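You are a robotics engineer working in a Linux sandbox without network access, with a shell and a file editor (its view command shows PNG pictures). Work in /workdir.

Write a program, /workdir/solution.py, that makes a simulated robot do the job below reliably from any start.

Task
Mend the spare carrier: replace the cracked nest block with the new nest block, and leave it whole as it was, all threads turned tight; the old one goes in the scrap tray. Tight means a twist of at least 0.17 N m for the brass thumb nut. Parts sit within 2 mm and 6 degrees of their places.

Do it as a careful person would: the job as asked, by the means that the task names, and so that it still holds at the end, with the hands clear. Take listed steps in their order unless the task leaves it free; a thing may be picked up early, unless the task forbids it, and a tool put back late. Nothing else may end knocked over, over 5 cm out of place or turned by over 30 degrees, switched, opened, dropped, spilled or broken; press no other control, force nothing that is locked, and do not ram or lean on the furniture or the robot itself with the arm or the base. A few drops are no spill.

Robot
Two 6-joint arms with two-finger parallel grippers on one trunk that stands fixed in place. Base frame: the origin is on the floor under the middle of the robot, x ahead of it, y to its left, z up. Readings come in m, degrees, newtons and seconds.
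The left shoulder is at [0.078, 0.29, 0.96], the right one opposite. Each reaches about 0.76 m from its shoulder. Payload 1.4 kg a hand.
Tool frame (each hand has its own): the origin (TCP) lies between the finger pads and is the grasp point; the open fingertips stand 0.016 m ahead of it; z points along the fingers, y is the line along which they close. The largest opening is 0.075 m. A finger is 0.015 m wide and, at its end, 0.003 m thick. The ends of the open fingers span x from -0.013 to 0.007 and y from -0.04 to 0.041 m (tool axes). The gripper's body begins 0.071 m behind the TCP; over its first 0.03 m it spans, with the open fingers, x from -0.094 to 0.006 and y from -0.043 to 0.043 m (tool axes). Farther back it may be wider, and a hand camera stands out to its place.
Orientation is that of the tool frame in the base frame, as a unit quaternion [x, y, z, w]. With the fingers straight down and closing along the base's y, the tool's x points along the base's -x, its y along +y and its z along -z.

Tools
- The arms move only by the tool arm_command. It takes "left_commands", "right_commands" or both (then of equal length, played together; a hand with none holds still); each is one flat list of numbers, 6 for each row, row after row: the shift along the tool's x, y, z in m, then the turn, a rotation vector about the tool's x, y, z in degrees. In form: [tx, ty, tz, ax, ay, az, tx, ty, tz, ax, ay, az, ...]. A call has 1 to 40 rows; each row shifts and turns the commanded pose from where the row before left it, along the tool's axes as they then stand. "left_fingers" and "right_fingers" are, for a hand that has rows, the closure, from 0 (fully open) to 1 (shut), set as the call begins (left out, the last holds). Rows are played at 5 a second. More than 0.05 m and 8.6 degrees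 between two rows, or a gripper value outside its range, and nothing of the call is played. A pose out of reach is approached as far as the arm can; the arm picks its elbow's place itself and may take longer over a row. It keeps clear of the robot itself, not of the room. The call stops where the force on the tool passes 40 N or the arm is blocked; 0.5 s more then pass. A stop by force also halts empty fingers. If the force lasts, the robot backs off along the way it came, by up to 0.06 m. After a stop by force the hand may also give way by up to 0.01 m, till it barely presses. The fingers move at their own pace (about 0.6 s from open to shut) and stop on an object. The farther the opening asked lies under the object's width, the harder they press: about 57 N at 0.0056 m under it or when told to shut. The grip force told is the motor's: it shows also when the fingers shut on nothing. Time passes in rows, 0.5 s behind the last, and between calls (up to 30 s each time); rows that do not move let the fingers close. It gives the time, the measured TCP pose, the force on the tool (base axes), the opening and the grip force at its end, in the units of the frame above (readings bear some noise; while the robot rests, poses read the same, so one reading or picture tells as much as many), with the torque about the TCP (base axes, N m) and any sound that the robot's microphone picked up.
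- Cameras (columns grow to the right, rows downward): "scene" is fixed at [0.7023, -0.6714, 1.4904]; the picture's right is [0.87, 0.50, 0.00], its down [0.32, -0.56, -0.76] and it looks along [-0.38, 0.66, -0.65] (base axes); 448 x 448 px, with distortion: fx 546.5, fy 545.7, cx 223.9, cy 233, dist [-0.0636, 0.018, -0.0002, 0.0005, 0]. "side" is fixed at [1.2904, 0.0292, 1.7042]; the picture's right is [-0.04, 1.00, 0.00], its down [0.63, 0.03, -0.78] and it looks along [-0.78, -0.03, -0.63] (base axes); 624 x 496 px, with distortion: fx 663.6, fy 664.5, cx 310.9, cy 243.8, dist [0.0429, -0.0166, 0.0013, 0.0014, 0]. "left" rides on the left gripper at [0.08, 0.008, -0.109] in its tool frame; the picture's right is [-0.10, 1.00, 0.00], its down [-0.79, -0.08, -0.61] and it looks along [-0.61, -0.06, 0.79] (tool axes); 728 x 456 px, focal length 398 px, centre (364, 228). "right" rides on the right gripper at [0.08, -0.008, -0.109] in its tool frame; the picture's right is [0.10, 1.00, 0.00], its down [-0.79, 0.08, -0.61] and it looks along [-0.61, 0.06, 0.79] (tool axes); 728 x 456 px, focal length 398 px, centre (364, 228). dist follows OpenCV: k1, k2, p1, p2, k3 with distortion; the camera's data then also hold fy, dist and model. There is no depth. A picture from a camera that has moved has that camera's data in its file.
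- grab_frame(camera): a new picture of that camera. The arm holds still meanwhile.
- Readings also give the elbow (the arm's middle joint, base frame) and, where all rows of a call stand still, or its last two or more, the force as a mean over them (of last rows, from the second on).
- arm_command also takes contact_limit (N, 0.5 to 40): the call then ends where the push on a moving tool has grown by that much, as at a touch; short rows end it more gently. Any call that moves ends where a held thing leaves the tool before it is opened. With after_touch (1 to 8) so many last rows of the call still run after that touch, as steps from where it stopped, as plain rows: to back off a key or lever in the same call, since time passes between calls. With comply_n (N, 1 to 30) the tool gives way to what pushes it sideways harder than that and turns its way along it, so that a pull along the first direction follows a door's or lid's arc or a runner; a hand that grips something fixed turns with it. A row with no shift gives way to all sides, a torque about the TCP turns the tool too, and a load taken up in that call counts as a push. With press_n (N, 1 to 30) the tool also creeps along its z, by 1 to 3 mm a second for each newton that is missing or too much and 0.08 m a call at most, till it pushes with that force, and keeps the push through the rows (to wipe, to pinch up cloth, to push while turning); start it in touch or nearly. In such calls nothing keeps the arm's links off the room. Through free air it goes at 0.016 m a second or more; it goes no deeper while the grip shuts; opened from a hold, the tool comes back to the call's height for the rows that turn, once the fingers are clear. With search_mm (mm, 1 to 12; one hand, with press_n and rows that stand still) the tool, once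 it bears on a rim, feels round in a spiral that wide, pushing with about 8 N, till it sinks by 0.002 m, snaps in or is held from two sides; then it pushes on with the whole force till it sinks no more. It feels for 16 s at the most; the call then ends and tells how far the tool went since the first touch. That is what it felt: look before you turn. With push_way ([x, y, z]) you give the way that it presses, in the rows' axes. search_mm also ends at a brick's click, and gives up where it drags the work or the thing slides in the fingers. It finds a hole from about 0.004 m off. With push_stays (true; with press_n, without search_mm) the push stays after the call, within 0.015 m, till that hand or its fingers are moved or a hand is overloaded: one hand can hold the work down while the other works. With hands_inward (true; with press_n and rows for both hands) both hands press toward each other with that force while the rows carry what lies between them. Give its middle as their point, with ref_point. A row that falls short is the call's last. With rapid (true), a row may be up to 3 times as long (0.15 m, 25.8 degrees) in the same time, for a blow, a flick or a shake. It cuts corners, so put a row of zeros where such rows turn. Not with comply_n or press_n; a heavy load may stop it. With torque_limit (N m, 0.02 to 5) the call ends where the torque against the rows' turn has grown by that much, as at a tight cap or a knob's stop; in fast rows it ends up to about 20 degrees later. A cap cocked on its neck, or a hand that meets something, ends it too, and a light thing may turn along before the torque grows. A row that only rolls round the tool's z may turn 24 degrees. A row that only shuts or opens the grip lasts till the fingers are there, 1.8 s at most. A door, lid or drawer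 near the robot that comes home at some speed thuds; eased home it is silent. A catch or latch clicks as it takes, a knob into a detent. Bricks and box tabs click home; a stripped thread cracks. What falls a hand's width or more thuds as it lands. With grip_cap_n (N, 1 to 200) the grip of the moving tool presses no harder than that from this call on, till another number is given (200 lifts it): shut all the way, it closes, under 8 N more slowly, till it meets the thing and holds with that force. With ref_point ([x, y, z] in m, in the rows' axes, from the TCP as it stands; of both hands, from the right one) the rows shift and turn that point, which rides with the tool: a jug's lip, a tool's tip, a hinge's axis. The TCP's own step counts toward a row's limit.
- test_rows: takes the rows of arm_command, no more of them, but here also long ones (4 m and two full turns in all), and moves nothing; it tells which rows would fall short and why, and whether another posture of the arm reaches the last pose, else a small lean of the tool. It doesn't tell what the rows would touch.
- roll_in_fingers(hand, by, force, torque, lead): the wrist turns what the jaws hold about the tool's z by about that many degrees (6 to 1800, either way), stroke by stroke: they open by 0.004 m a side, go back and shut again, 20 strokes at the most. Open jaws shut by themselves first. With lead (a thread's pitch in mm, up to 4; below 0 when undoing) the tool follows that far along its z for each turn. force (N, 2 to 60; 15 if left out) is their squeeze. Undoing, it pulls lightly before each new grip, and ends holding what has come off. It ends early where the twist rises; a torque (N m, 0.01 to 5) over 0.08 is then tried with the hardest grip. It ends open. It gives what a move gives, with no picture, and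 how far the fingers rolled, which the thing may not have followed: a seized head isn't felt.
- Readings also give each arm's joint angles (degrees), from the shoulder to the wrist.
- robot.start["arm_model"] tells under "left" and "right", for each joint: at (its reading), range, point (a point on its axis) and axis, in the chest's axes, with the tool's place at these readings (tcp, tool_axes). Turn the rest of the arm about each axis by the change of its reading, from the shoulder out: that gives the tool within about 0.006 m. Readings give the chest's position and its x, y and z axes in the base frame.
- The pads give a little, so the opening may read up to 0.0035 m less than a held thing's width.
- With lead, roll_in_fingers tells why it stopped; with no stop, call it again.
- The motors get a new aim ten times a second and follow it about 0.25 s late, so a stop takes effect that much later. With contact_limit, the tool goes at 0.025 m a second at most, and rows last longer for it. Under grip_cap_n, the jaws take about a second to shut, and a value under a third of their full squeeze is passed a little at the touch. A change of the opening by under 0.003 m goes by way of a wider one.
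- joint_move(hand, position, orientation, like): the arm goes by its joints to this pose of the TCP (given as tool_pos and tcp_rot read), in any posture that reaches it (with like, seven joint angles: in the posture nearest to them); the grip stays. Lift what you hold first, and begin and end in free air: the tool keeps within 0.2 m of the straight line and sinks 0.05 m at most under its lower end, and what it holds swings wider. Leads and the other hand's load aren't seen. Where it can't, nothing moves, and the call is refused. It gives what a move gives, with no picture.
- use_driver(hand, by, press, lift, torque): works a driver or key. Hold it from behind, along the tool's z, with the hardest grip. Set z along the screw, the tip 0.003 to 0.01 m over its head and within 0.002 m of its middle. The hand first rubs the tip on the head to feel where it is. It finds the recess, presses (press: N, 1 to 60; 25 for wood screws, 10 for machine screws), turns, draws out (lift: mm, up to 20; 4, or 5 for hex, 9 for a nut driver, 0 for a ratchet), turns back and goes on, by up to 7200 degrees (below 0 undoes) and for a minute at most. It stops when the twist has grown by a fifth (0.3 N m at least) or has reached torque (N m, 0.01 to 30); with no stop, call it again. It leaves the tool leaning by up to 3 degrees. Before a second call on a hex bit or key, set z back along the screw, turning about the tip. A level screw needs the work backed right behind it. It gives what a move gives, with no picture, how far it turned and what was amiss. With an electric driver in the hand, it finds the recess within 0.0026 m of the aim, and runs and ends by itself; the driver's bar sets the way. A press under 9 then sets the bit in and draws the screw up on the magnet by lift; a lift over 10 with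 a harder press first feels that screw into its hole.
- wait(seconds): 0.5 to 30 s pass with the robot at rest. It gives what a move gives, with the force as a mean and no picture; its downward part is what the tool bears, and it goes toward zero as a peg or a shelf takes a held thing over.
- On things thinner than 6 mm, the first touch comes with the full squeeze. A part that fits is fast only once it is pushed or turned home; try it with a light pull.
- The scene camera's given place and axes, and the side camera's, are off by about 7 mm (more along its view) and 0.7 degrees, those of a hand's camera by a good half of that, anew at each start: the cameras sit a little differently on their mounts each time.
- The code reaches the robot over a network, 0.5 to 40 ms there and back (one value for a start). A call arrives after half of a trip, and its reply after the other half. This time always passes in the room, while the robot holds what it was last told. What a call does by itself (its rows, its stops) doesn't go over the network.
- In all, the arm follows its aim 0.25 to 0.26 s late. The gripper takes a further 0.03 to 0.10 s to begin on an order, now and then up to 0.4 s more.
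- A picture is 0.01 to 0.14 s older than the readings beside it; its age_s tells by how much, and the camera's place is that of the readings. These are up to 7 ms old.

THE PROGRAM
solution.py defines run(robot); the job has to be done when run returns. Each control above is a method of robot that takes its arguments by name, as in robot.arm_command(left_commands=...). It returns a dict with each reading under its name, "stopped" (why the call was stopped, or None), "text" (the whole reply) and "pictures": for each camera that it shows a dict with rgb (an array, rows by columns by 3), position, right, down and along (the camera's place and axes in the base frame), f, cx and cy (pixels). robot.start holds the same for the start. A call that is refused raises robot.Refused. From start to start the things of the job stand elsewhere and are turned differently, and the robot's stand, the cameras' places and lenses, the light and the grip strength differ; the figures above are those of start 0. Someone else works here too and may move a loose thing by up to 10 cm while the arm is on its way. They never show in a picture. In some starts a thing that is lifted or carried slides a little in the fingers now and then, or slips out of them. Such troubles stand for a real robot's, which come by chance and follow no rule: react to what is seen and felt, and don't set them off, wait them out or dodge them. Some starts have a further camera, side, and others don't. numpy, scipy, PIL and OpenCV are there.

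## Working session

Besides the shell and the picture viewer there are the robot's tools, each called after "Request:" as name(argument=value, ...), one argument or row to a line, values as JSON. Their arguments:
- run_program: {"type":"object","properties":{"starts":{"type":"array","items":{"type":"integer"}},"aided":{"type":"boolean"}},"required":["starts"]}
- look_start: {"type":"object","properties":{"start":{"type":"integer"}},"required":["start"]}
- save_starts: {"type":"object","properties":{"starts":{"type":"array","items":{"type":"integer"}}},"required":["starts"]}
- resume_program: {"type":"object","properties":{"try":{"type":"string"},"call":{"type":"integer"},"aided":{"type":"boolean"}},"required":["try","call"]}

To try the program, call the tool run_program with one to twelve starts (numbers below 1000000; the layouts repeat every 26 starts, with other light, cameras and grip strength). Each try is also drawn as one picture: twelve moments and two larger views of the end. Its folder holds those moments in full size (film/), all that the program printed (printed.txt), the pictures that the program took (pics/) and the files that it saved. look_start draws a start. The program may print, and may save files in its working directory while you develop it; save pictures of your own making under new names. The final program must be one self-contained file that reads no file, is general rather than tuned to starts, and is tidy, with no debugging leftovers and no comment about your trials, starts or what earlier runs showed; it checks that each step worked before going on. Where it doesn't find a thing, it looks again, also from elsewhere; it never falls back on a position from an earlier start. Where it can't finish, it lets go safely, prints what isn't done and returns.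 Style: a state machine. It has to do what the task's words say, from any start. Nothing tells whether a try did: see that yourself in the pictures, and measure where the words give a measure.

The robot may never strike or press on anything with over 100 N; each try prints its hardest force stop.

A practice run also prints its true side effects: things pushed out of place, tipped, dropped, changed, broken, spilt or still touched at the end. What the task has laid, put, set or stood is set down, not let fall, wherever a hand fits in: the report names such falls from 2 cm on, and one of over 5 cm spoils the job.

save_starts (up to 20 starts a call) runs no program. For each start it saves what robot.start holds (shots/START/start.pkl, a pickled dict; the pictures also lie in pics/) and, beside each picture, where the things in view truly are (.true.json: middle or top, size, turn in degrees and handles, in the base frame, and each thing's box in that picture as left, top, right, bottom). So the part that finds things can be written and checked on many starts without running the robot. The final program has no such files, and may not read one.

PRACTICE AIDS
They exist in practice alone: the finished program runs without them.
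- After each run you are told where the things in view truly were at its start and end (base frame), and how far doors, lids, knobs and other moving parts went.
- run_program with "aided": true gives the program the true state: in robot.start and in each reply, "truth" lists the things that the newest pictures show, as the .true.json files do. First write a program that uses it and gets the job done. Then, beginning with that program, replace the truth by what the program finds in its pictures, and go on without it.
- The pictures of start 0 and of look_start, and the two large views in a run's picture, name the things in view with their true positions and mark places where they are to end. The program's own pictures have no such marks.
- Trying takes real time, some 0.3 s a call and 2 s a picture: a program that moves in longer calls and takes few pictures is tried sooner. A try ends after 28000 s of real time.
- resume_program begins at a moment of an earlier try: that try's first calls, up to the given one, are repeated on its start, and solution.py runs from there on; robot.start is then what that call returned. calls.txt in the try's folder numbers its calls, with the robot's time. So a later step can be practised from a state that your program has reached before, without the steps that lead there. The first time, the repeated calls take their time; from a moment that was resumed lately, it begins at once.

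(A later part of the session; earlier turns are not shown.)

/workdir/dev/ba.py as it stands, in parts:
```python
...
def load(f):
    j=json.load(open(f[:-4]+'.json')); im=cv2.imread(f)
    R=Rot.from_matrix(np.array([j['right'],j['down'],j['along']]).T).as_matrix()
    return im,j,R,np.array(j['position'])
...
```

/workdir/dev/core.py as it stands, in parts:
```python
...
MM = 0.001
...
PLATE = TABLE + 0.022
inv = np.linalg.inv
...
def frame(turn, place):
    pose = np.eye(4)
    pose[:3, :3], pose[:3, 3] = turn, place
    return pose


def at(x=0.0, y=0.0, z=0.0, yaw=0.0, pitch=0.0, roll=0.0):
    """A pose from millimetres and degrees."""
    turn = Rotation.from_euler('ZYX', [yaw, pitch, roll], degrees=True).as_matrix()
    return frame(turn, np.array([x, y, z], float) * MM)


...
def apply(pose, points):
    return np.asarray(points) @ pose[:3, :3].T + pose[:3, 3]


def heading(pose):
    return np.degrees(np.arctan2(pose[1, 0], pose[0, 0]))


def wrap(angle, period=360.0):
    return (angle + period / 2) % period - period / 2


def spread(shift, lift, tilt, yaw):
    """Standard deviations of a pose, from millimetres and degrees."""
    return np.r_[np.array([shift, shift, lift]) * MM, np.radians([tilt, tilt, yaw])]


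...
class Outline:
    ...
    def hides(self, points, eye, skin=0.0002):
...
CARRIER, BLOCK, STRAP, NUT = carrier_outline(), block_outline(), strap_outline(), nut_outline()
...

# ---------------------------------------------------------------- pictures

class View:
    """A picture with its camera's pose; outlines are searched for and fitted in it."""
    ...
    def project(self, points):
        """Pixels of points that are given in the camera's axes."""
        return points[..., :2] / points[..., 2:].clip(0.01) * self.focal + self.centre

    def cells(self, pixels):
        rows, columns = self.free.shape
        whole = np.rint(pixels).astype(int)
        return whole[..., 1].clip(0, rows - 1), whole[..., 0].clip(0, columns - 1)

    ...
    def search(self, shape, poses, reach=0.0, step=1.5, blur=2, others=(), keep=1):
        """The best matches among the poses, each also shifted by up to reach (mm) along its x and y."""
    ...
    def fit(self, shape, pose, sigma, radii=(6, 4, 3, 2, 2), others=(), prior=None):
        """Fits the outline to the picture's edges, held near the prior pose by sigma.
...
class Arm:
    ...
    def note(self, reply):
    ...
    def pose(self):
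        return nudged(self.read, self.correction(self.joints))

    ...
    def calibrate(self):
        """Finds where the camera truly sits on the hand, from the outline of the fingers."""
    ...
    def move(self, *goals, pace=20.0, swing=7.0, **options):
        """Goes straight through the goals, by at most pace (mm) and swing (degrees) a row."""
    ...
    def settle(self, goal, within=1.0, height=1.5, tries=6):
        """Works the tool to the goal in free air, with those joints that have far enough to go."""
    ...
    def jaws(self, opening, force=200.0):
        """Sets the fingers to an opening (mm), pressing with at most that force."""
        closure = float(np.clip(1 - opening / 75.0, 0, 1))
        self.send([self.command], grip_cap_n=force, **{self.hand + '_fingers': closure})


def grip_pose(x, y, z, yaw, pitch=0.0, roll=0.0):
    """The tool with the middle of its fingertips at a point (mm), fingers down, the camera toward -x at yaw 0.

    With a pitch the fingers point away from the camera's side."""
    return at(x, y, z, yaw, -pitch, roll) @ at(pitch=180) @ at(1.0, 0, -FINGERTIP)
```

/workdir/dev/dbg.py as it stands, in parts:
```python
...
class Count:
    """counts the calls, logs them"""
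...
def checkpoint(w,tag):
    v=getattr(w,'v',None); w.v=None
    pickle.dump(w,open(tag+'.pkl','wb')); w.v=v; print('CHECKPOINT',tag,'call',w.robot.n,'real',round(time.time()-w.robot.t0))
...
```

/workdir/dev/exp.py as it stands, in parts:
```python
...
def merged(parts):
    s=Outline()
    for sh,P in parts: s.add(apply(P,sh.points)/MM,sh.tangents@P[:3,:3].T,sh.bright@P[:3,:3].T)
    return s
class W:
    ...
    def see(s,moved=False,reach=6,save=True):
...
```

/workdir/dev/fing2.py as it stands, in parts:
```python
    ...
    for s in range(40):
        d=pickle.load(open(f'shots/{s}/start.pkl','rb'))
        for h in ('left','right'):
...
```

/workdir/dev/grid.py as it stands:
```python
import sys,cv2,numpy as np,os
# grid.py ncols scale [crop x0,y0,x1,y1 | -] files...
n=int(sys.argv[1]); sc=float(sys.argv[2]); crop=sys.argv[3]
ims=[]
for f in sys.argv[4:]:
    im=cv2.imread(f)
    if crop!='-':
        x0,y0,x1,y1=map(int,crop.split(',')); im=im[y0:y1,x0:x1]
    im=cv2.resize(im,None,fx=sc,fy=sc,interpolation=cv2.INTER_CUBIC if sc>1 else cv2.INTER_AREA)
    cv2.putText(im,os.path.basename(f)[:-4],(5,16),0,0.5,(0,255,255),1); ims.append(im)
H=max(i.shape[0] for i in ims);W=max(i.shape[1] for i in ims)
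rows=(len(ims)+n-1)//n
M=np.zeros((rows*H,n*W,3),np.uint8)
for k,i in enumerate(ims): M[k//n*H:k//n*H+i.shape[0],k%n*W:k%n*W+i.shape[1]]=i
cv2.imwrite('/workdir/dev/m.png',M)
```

Request:
resume_program(
  try="012_start1",
  call=80,
  aided=true,
)

```text
start 1: the program ran to its end; ended at 192 s after 36 calls; force stops 0; side effects: none; picture: runs/013_start1/film.png
truly, at the start (base frame, m): new nest block middle [0.364, 0.239, 0.819], turned 179.0 degrees; strap clamp middle [0.368, 0.112, 0.838], turned -90.0 degrees; strap clamp middle [0.368, 0.008, 0.838], turned -90.0 degrees; brass thumb nut middle [0.368, 0.112, 0.851], turned -90.0 degrees; brass thumb nut middle [0.368, 0.008, 0.851], turned -90.0 degrees; cracked nest block middle [0.368, 0.06, 0.836], turned -90.0 degrees; scrap tray top [0.368, -0.15, 0.804], turned -90.0 degrees; scrap tray middle [0.368, -0.15, 0.816], turned -90.0 degrees; spare carrier middle [0.368, 0.06, 0.828], turned -90.0 degrees; spare part tray middle [0.382, 0.284, 0.804], turned -91.0 degrees; timer dial middle [0.544, -0.03, 0.859], turned to -60.0 degrees (shut -60.0, open 60.0); emergency stop button middle [0.56, 0.278, 0.881], slid to 0.0 (shut 0.0, open 0.007); start button middle [0.542, -0.125, 0.853], slid to -0.0 (shut 0.0, open 0.003); feed button middle [0.544, 0.345, 0.855], slid to -0.0 (shut 0.0, open 0.003); green pass box middle [0.58, 0.175, 0.817], turned -88.0 degrees; return button middle [0.544, 0.398, 0.855], slid to -0.0 (shut 0.0, open 0.003)
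truly, at the end (base frame, m): new nest block middle [0.364, 0.239, 0.819], turned 179.0 degrees; strap clamp middle [0.367, 0.112, 0.828], turned 0.0 degrees; strap clamp middle [0.368, 0.008, 0.838], turned -90.0 degrees; brass thumb nut middle [0.367, 0.112, 0.856], turned 0.0 degrees; brass thumb nut middle [0.368, 0.008, 0.851], turned -90.0 degrees; cracked nest block middle [0.368, 0.06, 0.836], turned -89.0 degrees; scrap tray top [0.368, -0.15, 0.804], turned -90.0 degrees; spare carrier middle [0.368, 0.06, 0.828], turned -90.0 degrees; spare part tray middle [0.382, 0.284, 0.804], turned -91.0 degrees; timer dial middle [0.544, -0.03, 0.859], turned to -60.0 degrees (shut -60.0, open 60.0); red reject box middle [0.584, 0.075, 0.817], turned -93.0 degrees; green pass box middle [0.58, 0.175, 0.817], turned -88.0 degrees; scrap tray middle [0.368, -0.15, 0.816], turned -90.0 degrees; emergency stop button middle [0.56, 0.278, 0.881], slid to 0.0 (shut 0.0, open 0.007); feed button middle [0.544, 0.345, 0.855], slid to -0.0 (shut 0.0, open 0.003); start button middle [0.542, -0.125, 0.853], slid to -0.0 (shut 0.0, open 0.003)
truly, parts that move: timer dial turns from -60 (shut) to 60 (open) degrees: -60 at the start, -60 to -60 on the way, -60 at the end; emergency stop button slides from 0 (shut) to 7 (open) mm: 0 at the start, 0 to 0 on the way, 0 at the end; start button slides from 0 (shut) to 3 (open) mm: -0 at the start, -0 to -0 on the way, -0 at the end; feed button slides from 0 (shut) to 3 (open) mm: -0 at the start, -0 to -0 on the way, -0 at the end; return button slides from 0 (shut) to 3 (open) mm: -0 at the start, -0 to -0 on the way, -0 at the end; main switch turns from 0 (shut) to 90 (open) degrees: 90 at the start, 90 to 90 on the way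, 90 at the end
op 19.1 35.4 F [ 1.4  0.  -8.1] M [-0.04  0.03  0.03] None
see 21 0.8 343 innov [-0.2 -0.1  0.2 -0.1 -0.2 -0.2] C [367.8  65. ] -0.2 tool [-1.1 72.3 24.9]
    ('nut', 1) [-0.  52.  27.2 -0.   0.  -0. ] 0.66 44
    ('strap', 1) [  0.   52.   15.5  -0.1  -0.  -15.4] 0.6 20
CHECKPOINT up call 103 real 38
swing 10 t 169.0 tip [-4.1 72.3 24.7] q [ 19.6  11.2 122.2  29.7  60.7 -55.2] op 19.1 35.9 F [ 6.4 -1.7 -3.7] M [ 0.01  0.09 -0.04] None
see 22 0.84 350 innov [ 0.2 -0.9 -0.2  0.  -0.2  0.1] C [367.8  63.9] -0.1 tool [-4.1 73.2 24.9]
    ('nut', 1) [ 0.  52.  26.9 -0.   0.  -0. ] 0.67 45
    ('strap', 1) [-0.  52.  14.   0.  -0.5 10.5] 0.91 11
swing 30 t 173.0 tip [-10.8  70.3  25.2] q [ 23.2   5.  130.8  17.3  69.6 -30.6] op 19.1 35.8 F [ 7.6 -1.4 -4.7] M [ 0.03  0.17 -0.05] None
see 23 0.75 310 innov [ 0.4  1.2  0.5 -0.1  0.  -0. ] C [367.9  65.1] -0.2 tool [-11.2  69.   24.8]
    ('nut', 1) [-0.  52.  27.2  0.  -0.   0. ] 0.67 45
    ('strap', 1) [ 0.  52.  14.4  0.2 -0.2 29.3] 0.77 13
swing 60 t 177.1 tip [-18.4  61.6  24.9] q [ 31.1   1.3 135.7  10.2  88.5   1.7] op 19.1 35.7 F [ 7.7 -3.  -5.6] M [ 0.05  0.15 -0.07] None
see 24 0.71 466 innov [ 0.1 -0.   0.1  0.  -0.   0.2] C [367.9  64.9] -0.0 tool [-18.3  61.7  24.9]
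    ('nut', 1) [-0.  52.  27.3  0.  -0.   0. ] 0.64 45
    ('strap', 1) [  0.   52.   14.7  -0.2  -0.  -59.1] 0.42 24
swing 90 t 181.3 tip [-21.   51.4  22. ] q [ 39.2   5.9 130.4  17.2 108.   35.1] op 19.1 35.5 F [-3.5  4.6 -0.7] M [-0.07  0.   -0.09] None
see 25 0.82 446 innov [ 0.1 -0.2 -0.5 -0.   0.2  0.2] C [368.1  64.7] 0.3 tool [-21.   51.6  22.4]
    ('nut', 1) [-0.  52.  27.3  0.  -0.   0. ] 0.64 45
    ('strap', 1) [-0.  51.9 11.9  0.1 -0.4 87.1] 0.69 16
CHECKPOINT swung call 111 real 83
lower 22 t 184.8 tip [-19.9  53.   21.3] q [ 39.1   6.2 130.3  17.5 108.7  37.3] op 19.1 35.4 F [-1.3  1.2  1.5] M [ 0.04  0.13 -0.06] None
lower 16 t 185.7 tip [-20.2  54.1  10.9] q [ 38.9   7.6 131.6  15.  108.6  36.9] op 19.1 35.6 F [-0.3 -0.7  2.2] M [0.01 0.07 0.05] None
lower 12 t 186.5 tip [-20.5  52.2  10.5] q [ 39.1   7.6 131.8  14.4 108.3  36.8] op 19.1 35.7 F [ 2.6 -1.9  0.2] M [0.08 0.   0.1 ] None
 t 192.0 tip [-20.4  51.6  10.9] q [ 39.3   7.5 131.8  14.1 108.2  34.7] op 25.2 0.1 F [ 2.5 -1.9  2.5] M [ 0.14  0.1  -0.26] None
see 26 0.74 378 innov [ 0.5  0.8  0.1  0.   0.1 -0.1] C [368.4  65. ] 0.2 tool [-20.9  50.8  10.8]
    ('nut', 1) [ 0.  52.  27.2 -0.   0.  -0. ] 0.63 54
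    ('strap', 1) [-0.  51.9 14.2 -0.5 -0.8 35.9] 0.56 25
```

```bash
cd /workdir; head -32 runs/013_start1/printed.txt | cut -c1-170; ls runs/013_start1/pics/*.png | tr '\n' ' '; python3 dev/grid.py 3 1.35 200,20,560,320 $(ls runs/013_start1/pics/*left.png | tail -10 | sed -n '1,3p;5,10p')
```

```text
jm t 149.4 tip [ 1.2 50.1 55.7] q [ 28.9  22.1  97.2  63.5  97.7 106.5] op 41.8 0.0 F [ 0.6 -0.2 -2.3] M [ 0.   -0.04  0.  ] None
[ 0.3  0.1 11.2 -0.4 -0.6  0. ]
see 16 0.83 504 innov [ 1.7  0.1 -0.7 -0.  -0.5 -0.1] C [368.9  65.6] -0.2 tool [-1.1 72.  51. ]
    ('nut', 1) [-0.  52.  27.4 -0.  -0.   0. ] 0.78 64
    ('strap', 1) [ 0.  52.   9.9 -0.3  0.3  0. ] 1.0 52
see 17 0.75 438 innov [0.  0.4 0.1 0.1 0.1 0.1] C [369.   65.6] -0.2 tool [-0.9 70.2 34. ]
    ('nut', 1) [ 0.  52.  27.4 -0.   0.  -0. ] 0.72 64
    ('strap', 1) [ 0.1 52.1 10.3 -0.8  0.6  0.1] 1.0 54
 t 161.8 tip [-0.4 71.1 20.4] q [ 17.9  16.2 117.   36.2  57.  -66.7] op 33.6 0.0 F [ 1.  -1.1  1.3] M [0.01 0.03 0.07] None
see 18 0.7 367 innov [ 0.1 -0.3  0.1  0.3 -0.3 -0.1] C [368.9  65.4] -0.2 tool [-0.4 71.5 20.1]
    ('nut', 1) [-0.  52.  27.3  0.  -0.   0. ] 0.59 64
    ('strap', 1) [ 0.2 52.   9.8 -0.3  0.6  0. ] 0.98 60
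CHECKPOINT at call 94 real 22
shut t 163.4 tip [-1.1 71.8 19.4] q [ 17.9  16.1 117.2  36.1  56.9 -66.9] op 19.1 35.7 F [0.7 0.4 2.8] M [0.05 0.06 0.02] None
see 19 0.8 314 innov [-0.1  0.  -0.  -0.   0.2  0.1] C [369.   65.4] -0.1 tool [-1.  71.8 19.5]
    ('nut', 1) [ 0.  52.  27.5  0.   0.   0. ] 0.59 44
    ('strap', 1) [  0.1  52.   10.   -0.2   0.4 -12. ] 0.69 32
lift 23 t 164.5 tip [-0.6 71.  23.1] q [ 18.2  15.4 117.3  36.1  57.5 -66.3] op 19.1 35.6 F [ 4.7  0.2 -3.6] M [-0.04 -0.07 -0.04] None
lift 25 t 165.2 tip [-0.5 72.3 24.3] q [ 18.   15.2 117.2  36.4  57.5 -66.3] op 19.1 35.6 F [ 1.2 -1.5 -4.6] M [ 0.08 -0.11  0.05] None
lift 27 t 165.9 tip [-2.2 70.6 25.8] q [ 18.3  14.9 117.2  36.7  57.4 -66.2] op 19.1 35.9 F [ 1.   0.5 -5.7] M [-0.06  0.02  0.06] None
see 20 0.78 341 innov [-1.2 -1.7  1.2 -0.2 -0.1 -0.2] C [367.9  65. ] -0.2 tool [-1.2 72.2 24.8]
    ('nut', 1) [-0.  52.  27.2 -0.  -0.  -0. ] 0.61 44
    ('strap', 1) [  0.   52.   15.5  -0.2   0.  -15. ] 0.6 20
lift 29 t 167.0 tip [-1.2 72.3 24.9] q [ 18.4  14.9 117.2  36.7  57.6 -66.3] op 19.1 35.7 F [ 1.8 -0.1 -7.4] M [-0.02  0.02  0.04] None
lift 31 t 167.7 tip [-1.2 72.3 25. ] q [ 18.4  14.9 117.1  36.8  57.5 -66.4] op 19.1 35.4 F [ 1.4  0.  -8.1] M [-0.04  0.03  0.03] None
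see 21 0.8 343 innov [-0.2 -0.1  0.2 -0.1 -0.2 -0.2] C [367.8  65. ] -0.2 tool [-1.1 72.3 24.9]
    ('nut', 1) [-0.  52.  27.2 -0.   0.  -0. ] 0.66 44
    ('strap', 1) [  0.   52.   15.5  -0.1  -0.  -15.4] 0.6 20
CHECKPOINT up call 103 real 38
swing 10 t 169.0 tip [-4.1 72.3 24.7] q [ 19.6  11.2 122.2  29.7  60.7 -55.2] op 19.1 35.9 F [ 6.4 -1.7 -3.7] M [ 0.01  0.09 -0.04] None
see 22 0.84 350 innov [ 0.2 -0.9 -0.2  0.  -0.2  0.1] C [367.8  63.9] -0.1 tool [-4.1 73.2 24.9]
    ('nut', 1) [ 0.  52.  26.9 -0.   0.  -0. ] 0.67 45
runs/013_start1/pics/100_left.png runs/013_start1/pics/106_left.png runs/013_start1/pics/111_left.png runs/013_start1/pics/115_left.png runs/013_start1/pics/118_left.png runs/013_start1/pics/122_left.png runs/013_start1/pics/125_left.png runs/013_start1/pics/127_left.png runs/013_start1/pics/130_left.png runs/013_start1/pics/132_left.png runs/013_start1/pics/134_left.png runs/013_start1/pics/140_left.png 
```

View /workdir/dev/m.png

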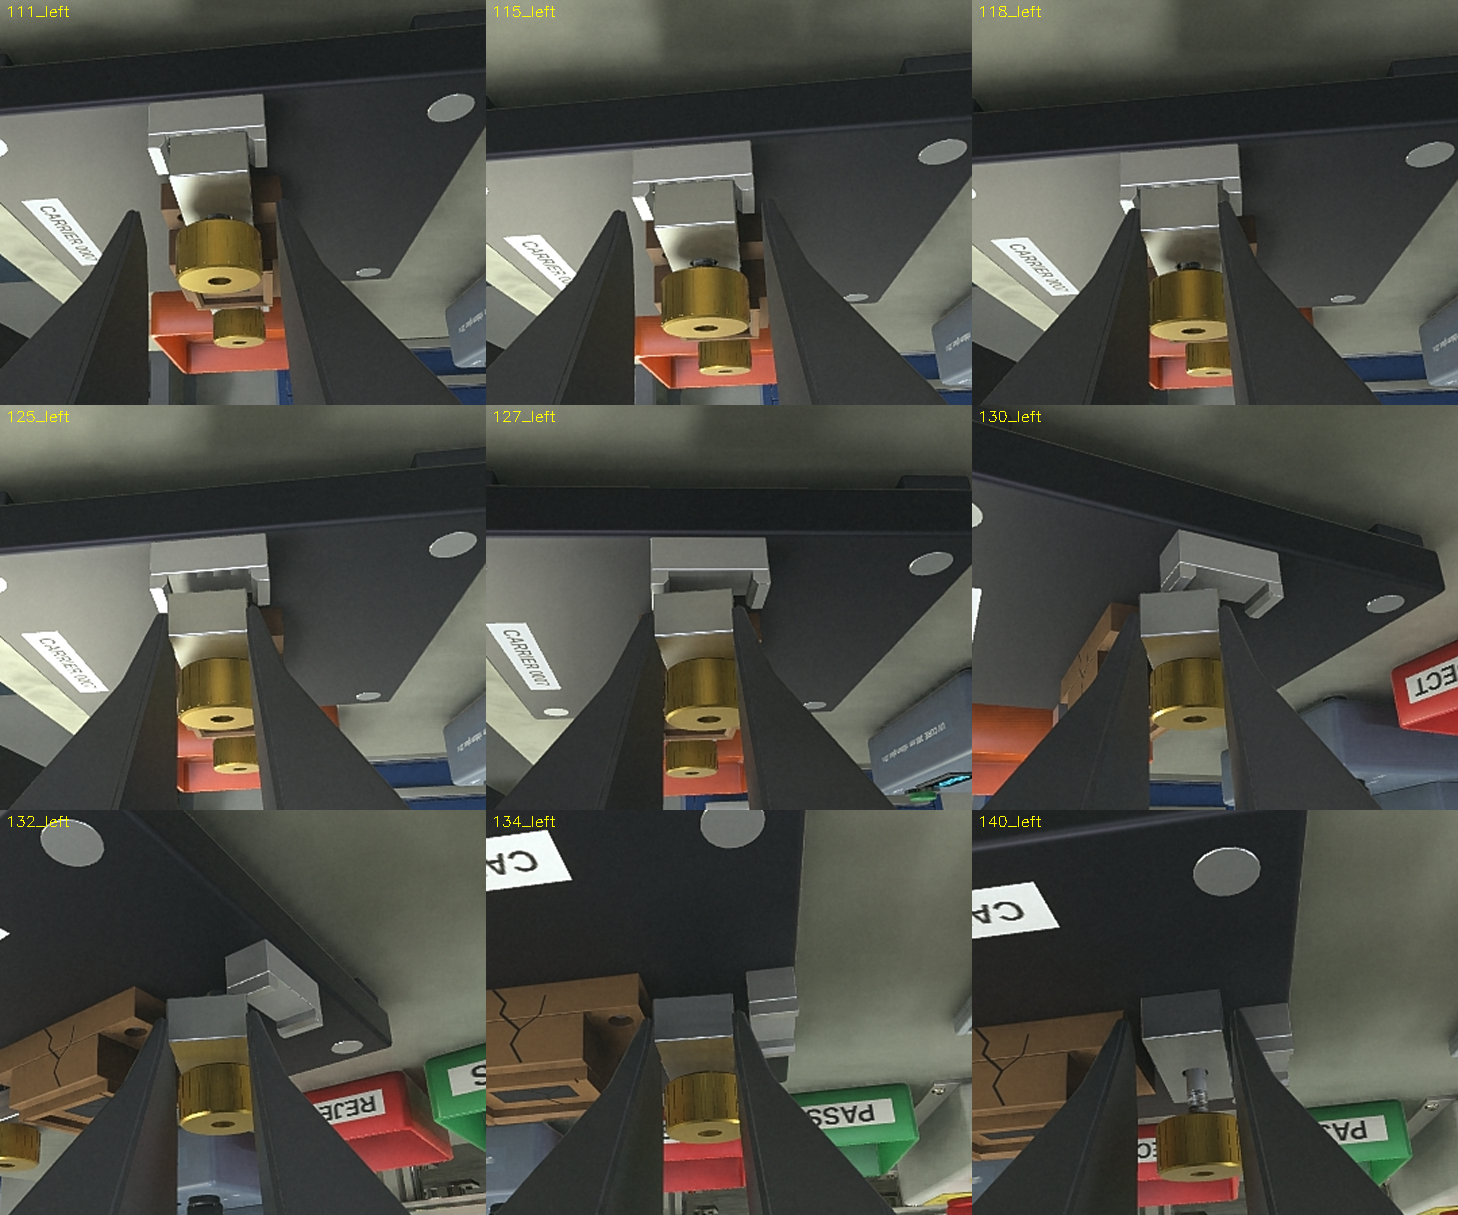

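```bash
cd /workdir; cat > solution.py <<'E'
import sys; sys.path.append('/workdir/dev')
from exp import *
def run(robot):
    robot=Count(robot)
    w=W(robot); a=w.a; r=w.arms['right']
    r.note(robot.joint_move(hand='right',position=[0.25,-0.5,1.02],orientation=list(Rotation.from_matrix(grip_pose(0,0,0,-30)[:3,:3]).as_quat())))
    a.calibrate()
    a.move(w.C@grip_pose(20,0,90,-30)); w.see(save=False)
    P=10
    def G(z,yaw): return w.C@grip_pose(0,52,z,yaw,P)
    def arc(z,ya,yb,step,dz=0): 
        n=int(abs(yb-ya)/step)+1; return [G(z+dz*(i+1)/n,ya+(yb-ya)*(i+1)/n) for i in range(n)]
    def rep(tag): print(tag,'yaw %.1f'%wrap(heading(a.pose)-180),'Mz',a.moment[2],'F',a.force,a.reply['stopped'],[l for l in a.reply['text'].split('\n') if not l.startswith(('left','right','chest','clock'))])
    a.jaws(42)
    a.move(G(50,10)); w.see(save=False); z=27
    a.settle(G(44,10)); a.move(G(z,10),pace=5); a.settle(G(z,10))
    a.jaws(0,30); rep('shut')
    for y in (13,16,19,22,25,30,40,50,60): a.move(*arc(z,y-3,y,7)); rep('undo %d'%y)
    checkpoint(w,'undone')
    for y in list(range(55,20,-10))+list(range(20,-30,-4))+list(range(-30,-100,-10)): a.move(*arc(z,y+4,y,7)); rep('tight %d'%y)
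    a.jaws(42); w.see(True)
E
```

```text
(no output)
```

Request:
run_program(
  starts=[1],
  aided=true,
)

```text
start 1: the program ran to its end; ended at 47 s after 52 calls; force stops 0; side effects: none; picture: runs/014_start1/film.png
truly, at the start (base frame, m): new nest block middle [0.364, 0.239, 0.819], turned 179.0 degrees; strap clamp middle [0.368, 0.112, 0.838], turned -90.0 degrees; strap clamp middle [0.368, 0.008, 0.838], turned -90.0 degrees; brass thumb nut middle [0.368, 0.112, 0.851], turned -90.0 degrees; brass thumb nut middle [0.368, 0.008, 0.851], turned -90.0 degrees; cracked nest block middle [0.368, 0.06, 0.836], turned -90.0 degrees; scrap tray top [0.368, -0.15, 0.804], turned -90.0 degrees; scrap tray middle [0.368, -0.15, 0.816], turned -90.0 degrees; spare carrier middle [0.368, 0.06, 0.828], turned -90.0 degrees; spare part tray middle [0.382, 0.284, 0.804], turned -91.0 degrees; timer dial middle [0.544, -0.03, 0.859], turned to -60.0 degrees (shut -60.0, open 60.0); emergency stop button middle [0.56, 0.278, 0.881], slid to 0.0 (shut 0.0, open 0.007); start button middle [0.542, -0.125, 0.853], slid to -0.0 (shut 0.0, open 0.003); feed button middle [0.544, 0.345, 0.855], slid to -0.0 (shut 0.0, open 0.003); green pass box middle [0.58, 0.175, 0.817], turned -88.0 degrees; return button middle [0.544, 0.398, 0.855], slid to -0.0 (shut 0.0, open 0.003)
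truly, at the end (base frame, m): new nest block middle [0.364, 0.239, 0.819], turned 179.0 degrees; strap clamp middle [0.368, 0.112, 0.838], turned -90.0 degrees; strap clamp middle [0.368, 0.008, 0.838], turned -90.0 degrees; brass thumb nut middle [0.368, 0.112, 0.851], turned -116.0 degrees; brass thumb nut middle [0.368, 0.008, 0.851], turned -90.0 degrees; cracked nest block middle [0.368, 0.06, 0.836], turned -90.0 degrees; scrap tray top [0.368, -0.15, 0.804], turned -90.0 degrees; spare carrier middle [0.368, 0.06, 0.828], turned -90.0 degrees; spare part tray middle [0.382, 0.284, 0.804], turned -91.0 degrees; red reject box middle [0.584, 0.075, 0.817], turned -93.0 degrees; green pass box middle [0.58, 0.175, 0.817], turned -88.0 degrees; timer dial middle [0.544, -0.03, 0.859], turned to -60.0 degrees (shut -60.0, open 60.0); emergency stop button middle [0.56, 0.278, 0.881], slid to 0.0 (shut 0.0, open 0.007); scrap tray middle [0.368, -0.15, 0.816], turned -90.0 degrees; feed button middle [0.544, 0.345, 0.855], slid to -0.0 (shut 0.0, open 0.003); start button middle [0.542, -0.125, 0.853], slid to -0.0 (shut 0.0, open 0.003)
truly, parts that move: timer dial turns from -60 (shut) to 60 (open) degrees: -60 at the start, -60 to -60 on the way, -60 at the end; emergency stop button slides from 0 (shut) to 7 (open) mm: 0 at the start, 0 to 0 on the way, 0 at the end; start button slides from 0 (shut) to 3 (open) mm: -0 at the start, -0 to -0 on the way, -0 at the end; feed button slides from 0 (shut) to 3 (open) mm: -0 at the start, -0 to -0 on the way, -0 at the end; return button slides from 0 (shut) to 3 (open) mm: -0 at the start, -0 to -0 on the way, -0 at the end
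see 1 0.94 634 innov [-5.7 -3.8  1.2 -1.4  1.3  1.8] C [368.4  62.1] 1.8 tool [18.9  1.9 84. ]
see 2 0.97 617 innov [ 5.9  1.6  0.4 -0.4 -0.4  0.5] C [368.8  65.5] -0.4 tool [-8.8 53.5 50.2]
shut yaw 9.6 Mz 0.09 F [-4.1  2.5  0.6] None []
undo 13 yaw 11.6 Mz -0.13 F [ 6.6 -3.6  2.1] None []
undo 16 yaw 14.3 Mz -0.16 F [ 4.5 -3.4  1.5] None []
undo 19 yaw 17.5 Mz -0.15 F [-0.2 -0.3  0.5] None []
undo 22 yaw 20.3 Mz -0.14 F [-2.4  0.7  1.3] None []
undo 25 yaw 23.5 Mz -0.13 F [-3.9  1.3 -0.2] None []
undo 30 yaw 28.2 Mz -0.09 F [-6.4  2.8  0. ] None []
undo 40 yaw 38.0 Mz -0.04 F [-5.8  3.4  0.2] None []
undo 50 yaw 48.1 Mz -0.06 F [-6.8  3.8  0.3] None []
undo 60 yaw 58.0 Mz -0.06 F [-1.5  1.8  2. ] None []
CHECKPOINT undone call 26 real 56
tight 55 yaw 55.2 Mz 0.06 F [-0.5 -0.1  2.5] None []
tight 45 yaw 45.5 Mz 0.04 F [ 3.  -1.7  1. ] None []
tight 35 yaw 35.8 Mz 0.08 F [ 5.2 -2.6  0.8] None []
tight 25 yaw 26.0 Mz 0.12 F [ 5.3 -3.5 -0.9] None []
tight 20 yaw 21.1 Mz 0.12 F [ 3.  -2.2 -0.1] None []
tight 16 yaw 17.1 Mz 0.14 F [2.3 0.  0. ] None []
tight 12 yaw 13.0 Mz 0.17 F [-1.1  0.3 -1.1] None []
tight 8 yaw 9.3 Mz 0.21 F [-3.   2.  -0.2] None []
tight 4 yaw 5.4 Mz 0.2 F [ 1.6 -0.7 -0.7] None []
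tight 0 yaw 1.8 Mz 0.29 F [-1.3 -0.4  1. ] None []
tight -4 yaw -2.4 Mz 0.28 F [-1.1 -0.6  1.3] None []
tight -8 yaw -5.8 Mz 0.35 F [ 1.3 -1.   1.5] None []
tight -12 yaw -9.5 Mz 0.39 F [ 0.6 -1.1  1.9] None []
tight -16 yaw -13.8 Mz 0.32 F [ 2.  -1.5  2.9] None []
tight -20 yaw -17.7 Mz 0.35 F [-0.7 -0.8  2.5] None []
tight -24 yaw -21.9 Mz 0.32 F [ 1.  -2.1  3.5] None []
tight -28 yaw -26.4 Mz 0.24 F [ 0.4 -1.8  1.3] None []
tight -30 yaw -28.9 Mz 0.24 F [ 4.9 -4.4  1.9] None []
tight -40 yaw -37.6 Mz 0.33 F [ 2.7 -2.2  0.4] None []
tight -50 yaw -47.1 Mz 0.34 F [-0.7 -1.5  1.6] None []
tight -60 yaw -57.8 Mz 0.23 F [ 1.9 -2.   2.5] None []
tight -70 yaw -68.4 Mz 0.23 F [-2.6  0.9  0.9] None []
tight -80 yaw -77.2 Mz 0.34 F [-3.2  1.5  0. ] None []
tight -90 yaw -88.0 Mz 0.22 F [-6.8  2.4  0. ] None []
see 3 0.82 608 innov [-1.  -1.1 -0.   0.   0.1 -0.3] C [368.2  64.5] -0.6 tool [-0.2 50.1 27. ]
```

```bash
cd /workdir; head -26 runs/014_start1/printed.txt | cut -c1-130
```

```text
see 1 0.94 634 innov [-5.7 -3.8  1.2 -1.4  1.3  1.8] C [368.4  62.1] 1.8 tool [18.9  1.9 84. ]
see 2 0.97 617 innov [ 5.9  1.6  0.4 -0.4 -0.4  0.5] C [368.8  65.5] -0.4 tool [-8.8 53.5 50.2]
shut yaw 9.6 Mz 0.09 F [-4.1  2.5  0.6] None []
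undo 13 yaw 11.6 Mz -0.13 F [ 6.6 -3.6  2.1] None []
undo 16 yaw 14.3 Mz -0.16 F [ 4.5 -3.4  1.5] None []
undo 19 yaw 17.5 Mz -0.15 F [-0.2 -0.3  0.5] None []
undo 22 yaw 20.3 Mz -0.14 F [-2.4  0.7  1.3] None []
undo 25 yaw 23.5 Mz -0.13 F [-3.9  1.3 -0.2] None []
undo 30 yaw 28.2 Mz -0.09 F [-6.4  2.8  0. ] None []
undo 40 yaw 38.0 Mz -0.04 F [-5.8  3.4  0.2] None []
undo 50 yaw 48.1 Mz -0.06 F [-6.8  3.8  0.3] None []
undo 60 yaw 58.0 Mz -0.06 F [-1.5  1.8  2. ] None []
CHECKPOINT undone call 26 real 56
tight 55 yaw 55.2 Mz 0.06 F [-0.5 -0.1  2.5] None []
tight 45 yaw 45.5 Mz 0.04 F [ 3.  -1.7  1. ] None []
tight 35 yaw 35.8 Mz 0.08 F [ 5.2 -2.6  0.8] None []
tight 25 yaw 26.0 Mz 0.12 F [ 5.3 -3.5 -0.9] None []
tight 20 yaw 21.1 Mz 0.12 F [ 3.  -2.2 -0.1] None []
tight 16 yaw 17.1 Mz 0.14 F [2.3 0.  0. ] None []
tight 12 yaw 13.0 Mz 0.17 F [-1.1  0.3 -1.1] None []
tight 8 yaw 9.3 Mz 0.21 F [-3.   2.  -0.2] None []
tight 4 yaw 5.4 Mz 0.2 F [ 1.6 -0.7 -0.7] None []
tight 0 yaw 1.8 Mz 0.29 F [-1.3 -0.4  1. ] None []
tight -4 yaw -2.4 Mz 0.28 F [-1.1 -0.6  1.3] None []
tight -8 yaw -5.8 Mz 0.35 F [ 1.3 -1.   1.5] None []
tight -12 yaw -9.5 Mz 0.39 F [ 0.6 -1.1  1.9] None []
```

```bash
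cd /workdir; cat > dev/t.py <<'E'
import sys; sys.path.append('/workdir/dev')
from core import *; from dbg import *
import json,glob
ims=[]
for s in range(0,40):
    d=pickle.load(open(f'shots/{s}/start.pkl','rb')); v=View(d['pictures']['scene'])
    gx=np.arange(.24,.72,.002); gy=np.arange(-.42,.46,.002)
    X=np.stack([*np.meshgrid(gx,gy,indexing='ij'),np.full((len(gx),len(gy)),.825)],-1)
    uv=v.project(apply(inv(v.pose),X)).astype(np.float32); o=cv2.remap(v.rgb,uv,None,cv2.INTER_LINEAR)[...,::-1].copy()
    cv2.putText(o,str(s),(5,15),0,.5,(255,255,0)); ims.append(o)
cv2.imwrite('dev/m.png',np.vstack([np.hstack(ims[i:i+4]) for i in range(0,24,4)]))
E
python3 dev/t.py
```

```text
(no output)
```

View /workdir/dev/m.png

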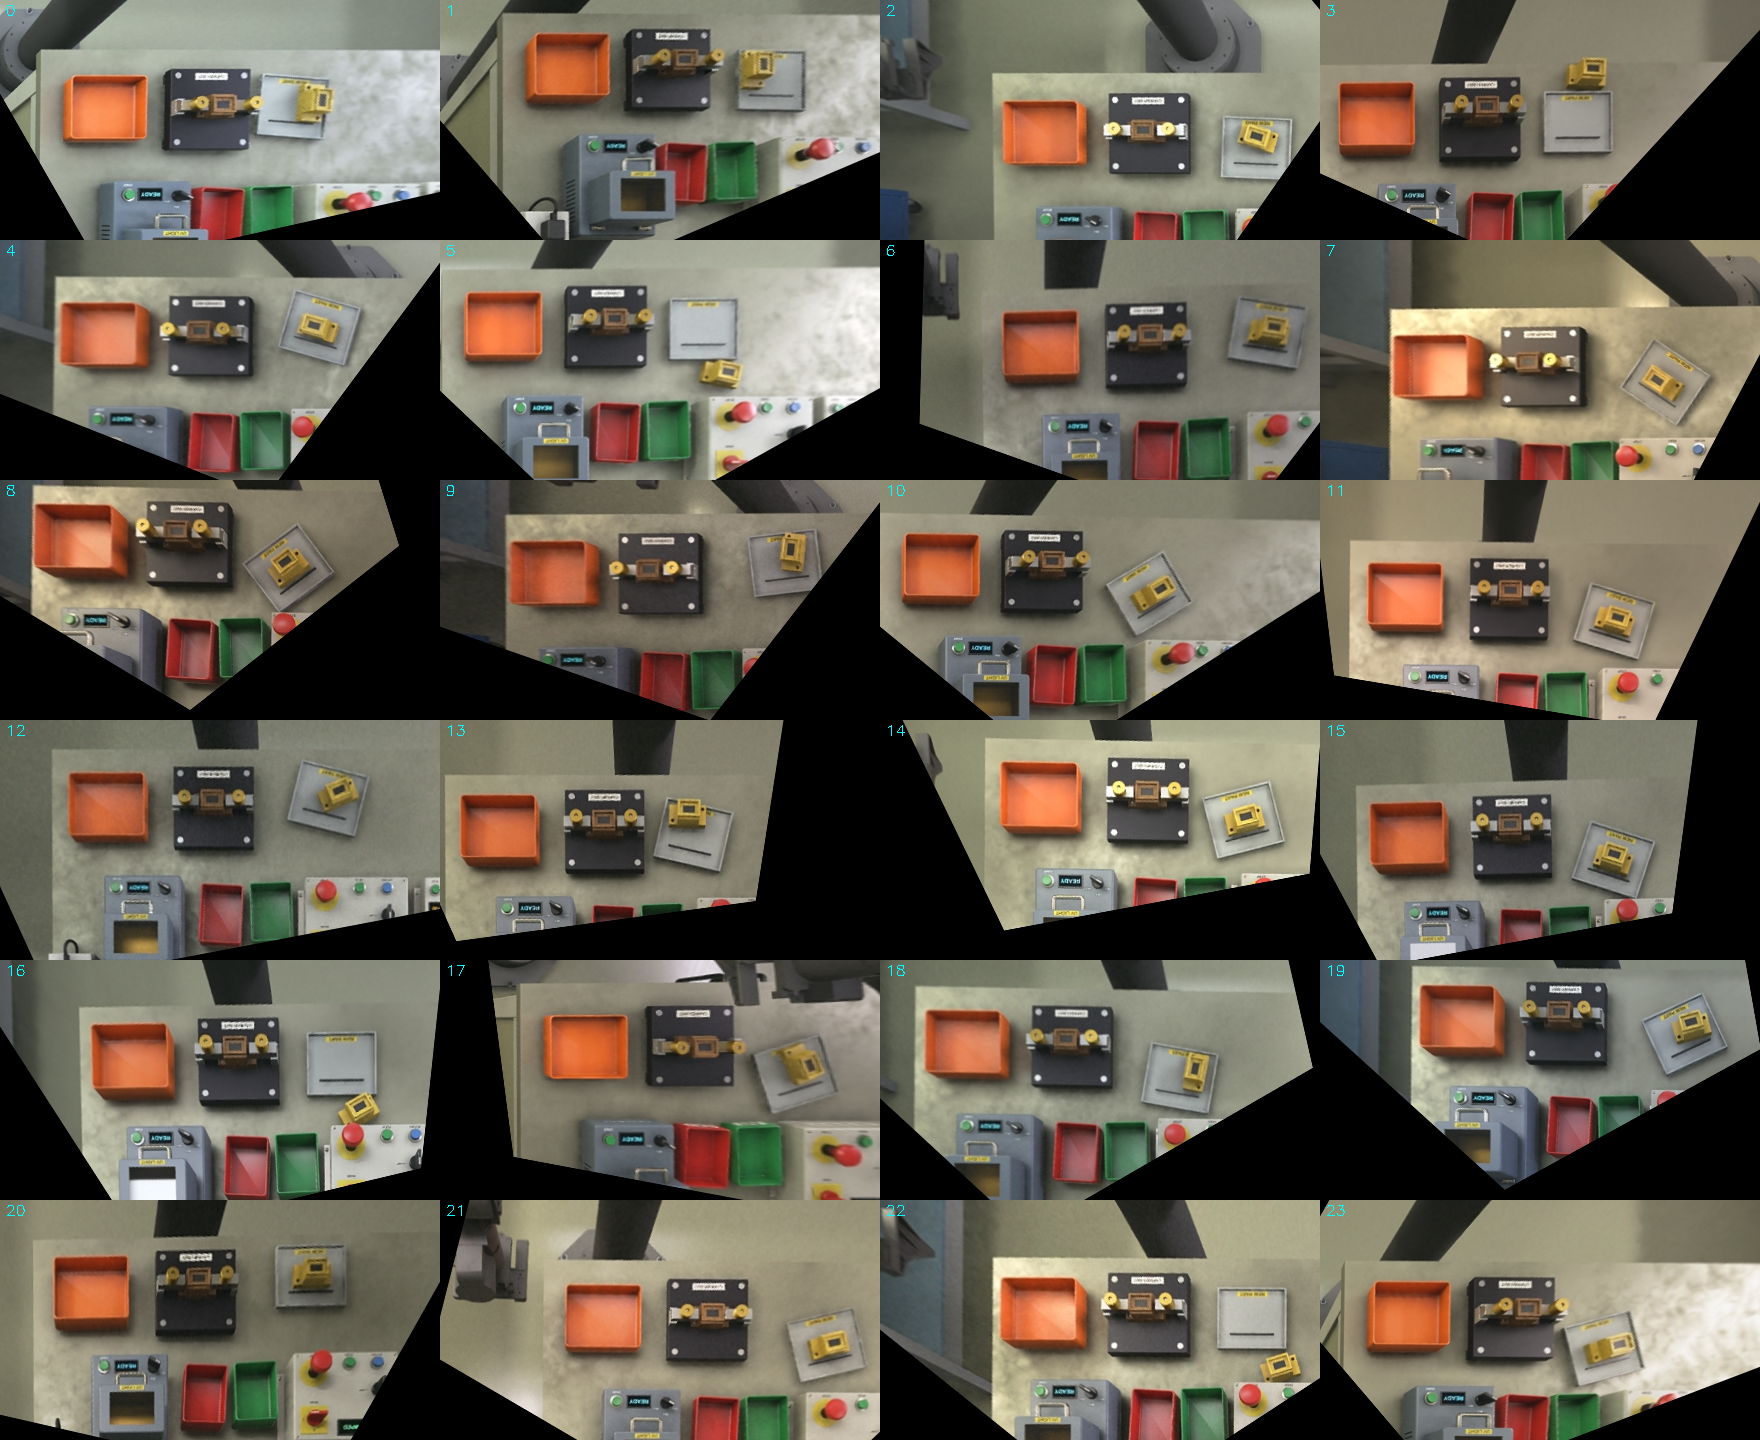

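```bash
cd /workdir; cat > dev/t.py <<'E'
import sys; sys.path.append('/workdir/dev')
from exp import *
import json,glob
def truth(s):
    T={}
    for f in glob.glob(f'shots/{s}/pics/*.true.json'):
        for t in json.load(open(f))['things']:
            if 'centre' in t: T[t['name']]=t
    return T
def P(t,z): return frame(at(yaw=t['yaw']+90)[:3,:3],(t['centre'][0],t['centre'][1],z))
parts=[(CARRIER,np.eye(4)),(BLOCK,np.eye(4))]+[(STRAP,at(0,e*52,10)) for e in (1,-1)]+[(NUT,at(0,e*52,22)) for e in (1,-1)]
sh=merged(parts); sh.hides=lambda pts,eye: np.any([o.hides(apply(inv(P),pts),apply(inv(P),eye)) for o,P in parts],axis=0)
S={}
for s in range(40):
    d=pickle.load(open(f'shots/{s}/start.pkl','rb')); T=truth(s)
    for cam in ('scene','side'):
        if cam not in d['pictures']: continue
        v=View(d['pictures'][cam]); C=P(T['spare carrier'],PLATE)
        st=v.search(sh,[C],36,2,1)[0]; F,share,n=v.fit(sh,st,spread(10,1,.5,2),(2,2,1,1))
        off=F[:3,3]-C[:3,3]; v.pose[:3,3]-=off
        hsv=cv2.cvtColor(cv2.GaussianBlur(v.rgb,(0,0),.7).astype(np.float32)/255,cv2.COLOR_RGB2HSV)
        def samp(k,M,pts): S.setdefault((k,cam),[]).append(np.median(hsv[v.cells(v.project(apply(inv(v.pose)@M,np.array(pts)*MM)))],0))
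        B=P(T['new nest block'],T['new nest block']['centre'][2]-.014)
        samp('new',B,[(x,y,24) for x in (-13,13) for y in (-15,0,15)]); samp('old',C,[(x,y,24) for x in (-13,13) for y in (-15,0,15)])
        samp('plate',C,[(x,y,0) for x in (-45,45) for y in (-40,0,40)]); samp('tray',P(T['scrap tray'],.804),[(x,y,0) for x in (-25,25) for y in (-30,0,30)])
        samp('table',C,[(x,y,-22) for x in (-100,110) for y in (-60,0,60)]); samp('nut',C,[(x,y,36) for x in (-7,7) for y in (-52,52)])
        samp('red',P(T['red reject box'],.82),[(0,0,0)]) if 'red reject box' in T else 0
        S.setdefault(('fit',cam),[]).append([share,np.linalg.norm(off)*1e3,n])
for k,a in sorted(S.items()): print(k,len(a),np.percentile(a,[0,10,50,90,100],axis=0).T.round(2).tolist())
print(truth(0)['scrap tray'],truth(0)['spare part tray'],truth(0)['spare carrier'])
E
python3 dev/t.py; python3 dev/grid.py 2 1.0 - runs/006_start1/pics/005_left.png shots/1/pics/000_right.png
```

```text
('fit', 'scene') 40 [[0.7, 0.76, 0.81, 0.88, 0.9], [2.27, 5.18, 11.18, 23.13, 34.08], [784.0, 808.0, 839.5, 850.1, 866.0]]
('fit', 'side') 40 [[0.65, 0.78, 0.82, 0.88, 0.9], [1.42, 2.71, 7.28, 14.99, 24.65], [782.0, 792.7, 835.5, 851.0, 854.0]]
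('new', 'scene') 40 [[39.56, 41.65, 44.85, 47.74, 48.23], [0.4, 0.48, 0.57, 0.63, 0.7], [0.41, 0.51, 0.7, 0.85, 0.91]]
('new', 'side') 40 [[40.44, 42.17, 44.46, 48.59, 51.65], [0.42, 0.51, 0.59, 0.65, 0.72], [0.5, 0.54, 0.69, 0.82, 0.96]]
('nut', 'scene') 40 [[37.72, 41.22, 43.02, 47.01, 58.33], [0.32, 0.5, 0.56, 0.61, 0.64], [0.47, 0.62, 0.75, 0.97, 1.0]]
('nut', 'side') 40 [[39.76, 40.67, 43.8, 52.34, 60.0], [0.13, 0.48, 0.59, 0.64, 0.65], [0.53, 0.61, 0.78, 0.97, 1.0]]
('old', 'scene') 40 [[26.62, 27.99, 29.29, 30.74, 31.76], [0.4, 0.46, 0.51, 0.55, 0.6], [0.29, 0.32, 0.41, 0.53, 0.6]]
('old', 'side') 40 [[25.98, 27.28, 29.32, 31.45, 34.88], [0.38, 0.44, 0.49, 0.54, 0.62], [0.27, 0.31, 0.44, 0.55, 0.68]]
('plate', 'scene') 40 [[0.0, 9.0, 217.38, 261.0, 306.0], [0.01, 0.03, 0.06, 0.11, 0.22], [0.14, 0.18, 0.22, 0.3, 0.44]]
('plate', 'side') 40 [[10.0, 23.24, 206.86, 288.75, 343.93], [0.02, 0.03, 0.07, 0.12, 0.16], [0.15, 0.17, 0.24, 0.34, 0.42]]
('red', 'scene') 7 [[0.0, 0.0, 2.7, 20.98, 48.0], [0.15, 0.42, 0.66, 0.78, 0.79], [0.44, 0.47, 0.61, 0.66, 0.67]]
('red', 'side') 7 [[0.0, 0.0, 1.46, 146.09, 359.14], [0.38, 0.41, 0.61, 0.73, 0.78], [0.04, 0.28, 0.64, 0.75, 0.77]]
('table', 'scene') 40 [[38.5, 44.67, 56.28, 83.56, 118.35], [0.04, 0.07, 0.15, 0.2, 0.31], [0.4, 0.43, 0.53, 0.68, 0.83]]
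('table', 'side') 40 [[36.89, 44.24, 53.64, 91.26, 155.0], [0.05, 0.09, 0.15, 0.21, 0.24], [0.29, 0.42, 0.6, 0.75, 0.82]]
('tray', 'scene') 40 [[15.85, 16.68, 18.26, 20.64, 24.8], [0.48, 0.55, 0.66, 0.72, 0.79], [0.69, 0.8, 0.9, 1.0, 1.0]]
('tray', 'side') 40 [[15.16, 16.67, 18.78, 21.6, 26.98], [0.33, 0.55, 0.62, 0.74, 0.78], [0.63, 0.78, 0.91, 1.0, 1.0]]
{'name': 'scrap tray', 'centre': [0.468, -0.2, 0.816], 'size': [0.15, 0.124, 0.032], 'yaw': -90.0, 'tilt': 0, 'foot_top_z': [0.8, 0.832], 'box': [0, 206, 176, 318]} {'name': 'spare part tray', 'centre': [0.458, 0.194, 0.804], 'size': [0.14, 0.124, 0.009], 'yaw': -94.0, 'tilt': 0, 'foot_top_z': [0.8, 0.809], 'box': [372, 150, 531, 263]} {'name': 'spare carrier', 'centre': [0.468, 0.01, 0.828], 'size': [0.16, 0.16, 0.056], 'yaw': -90.0, 'tilt': 0, 'foot_top_z': [0.8, 0.856], 'box': [161, 164, 358, 302]}
```

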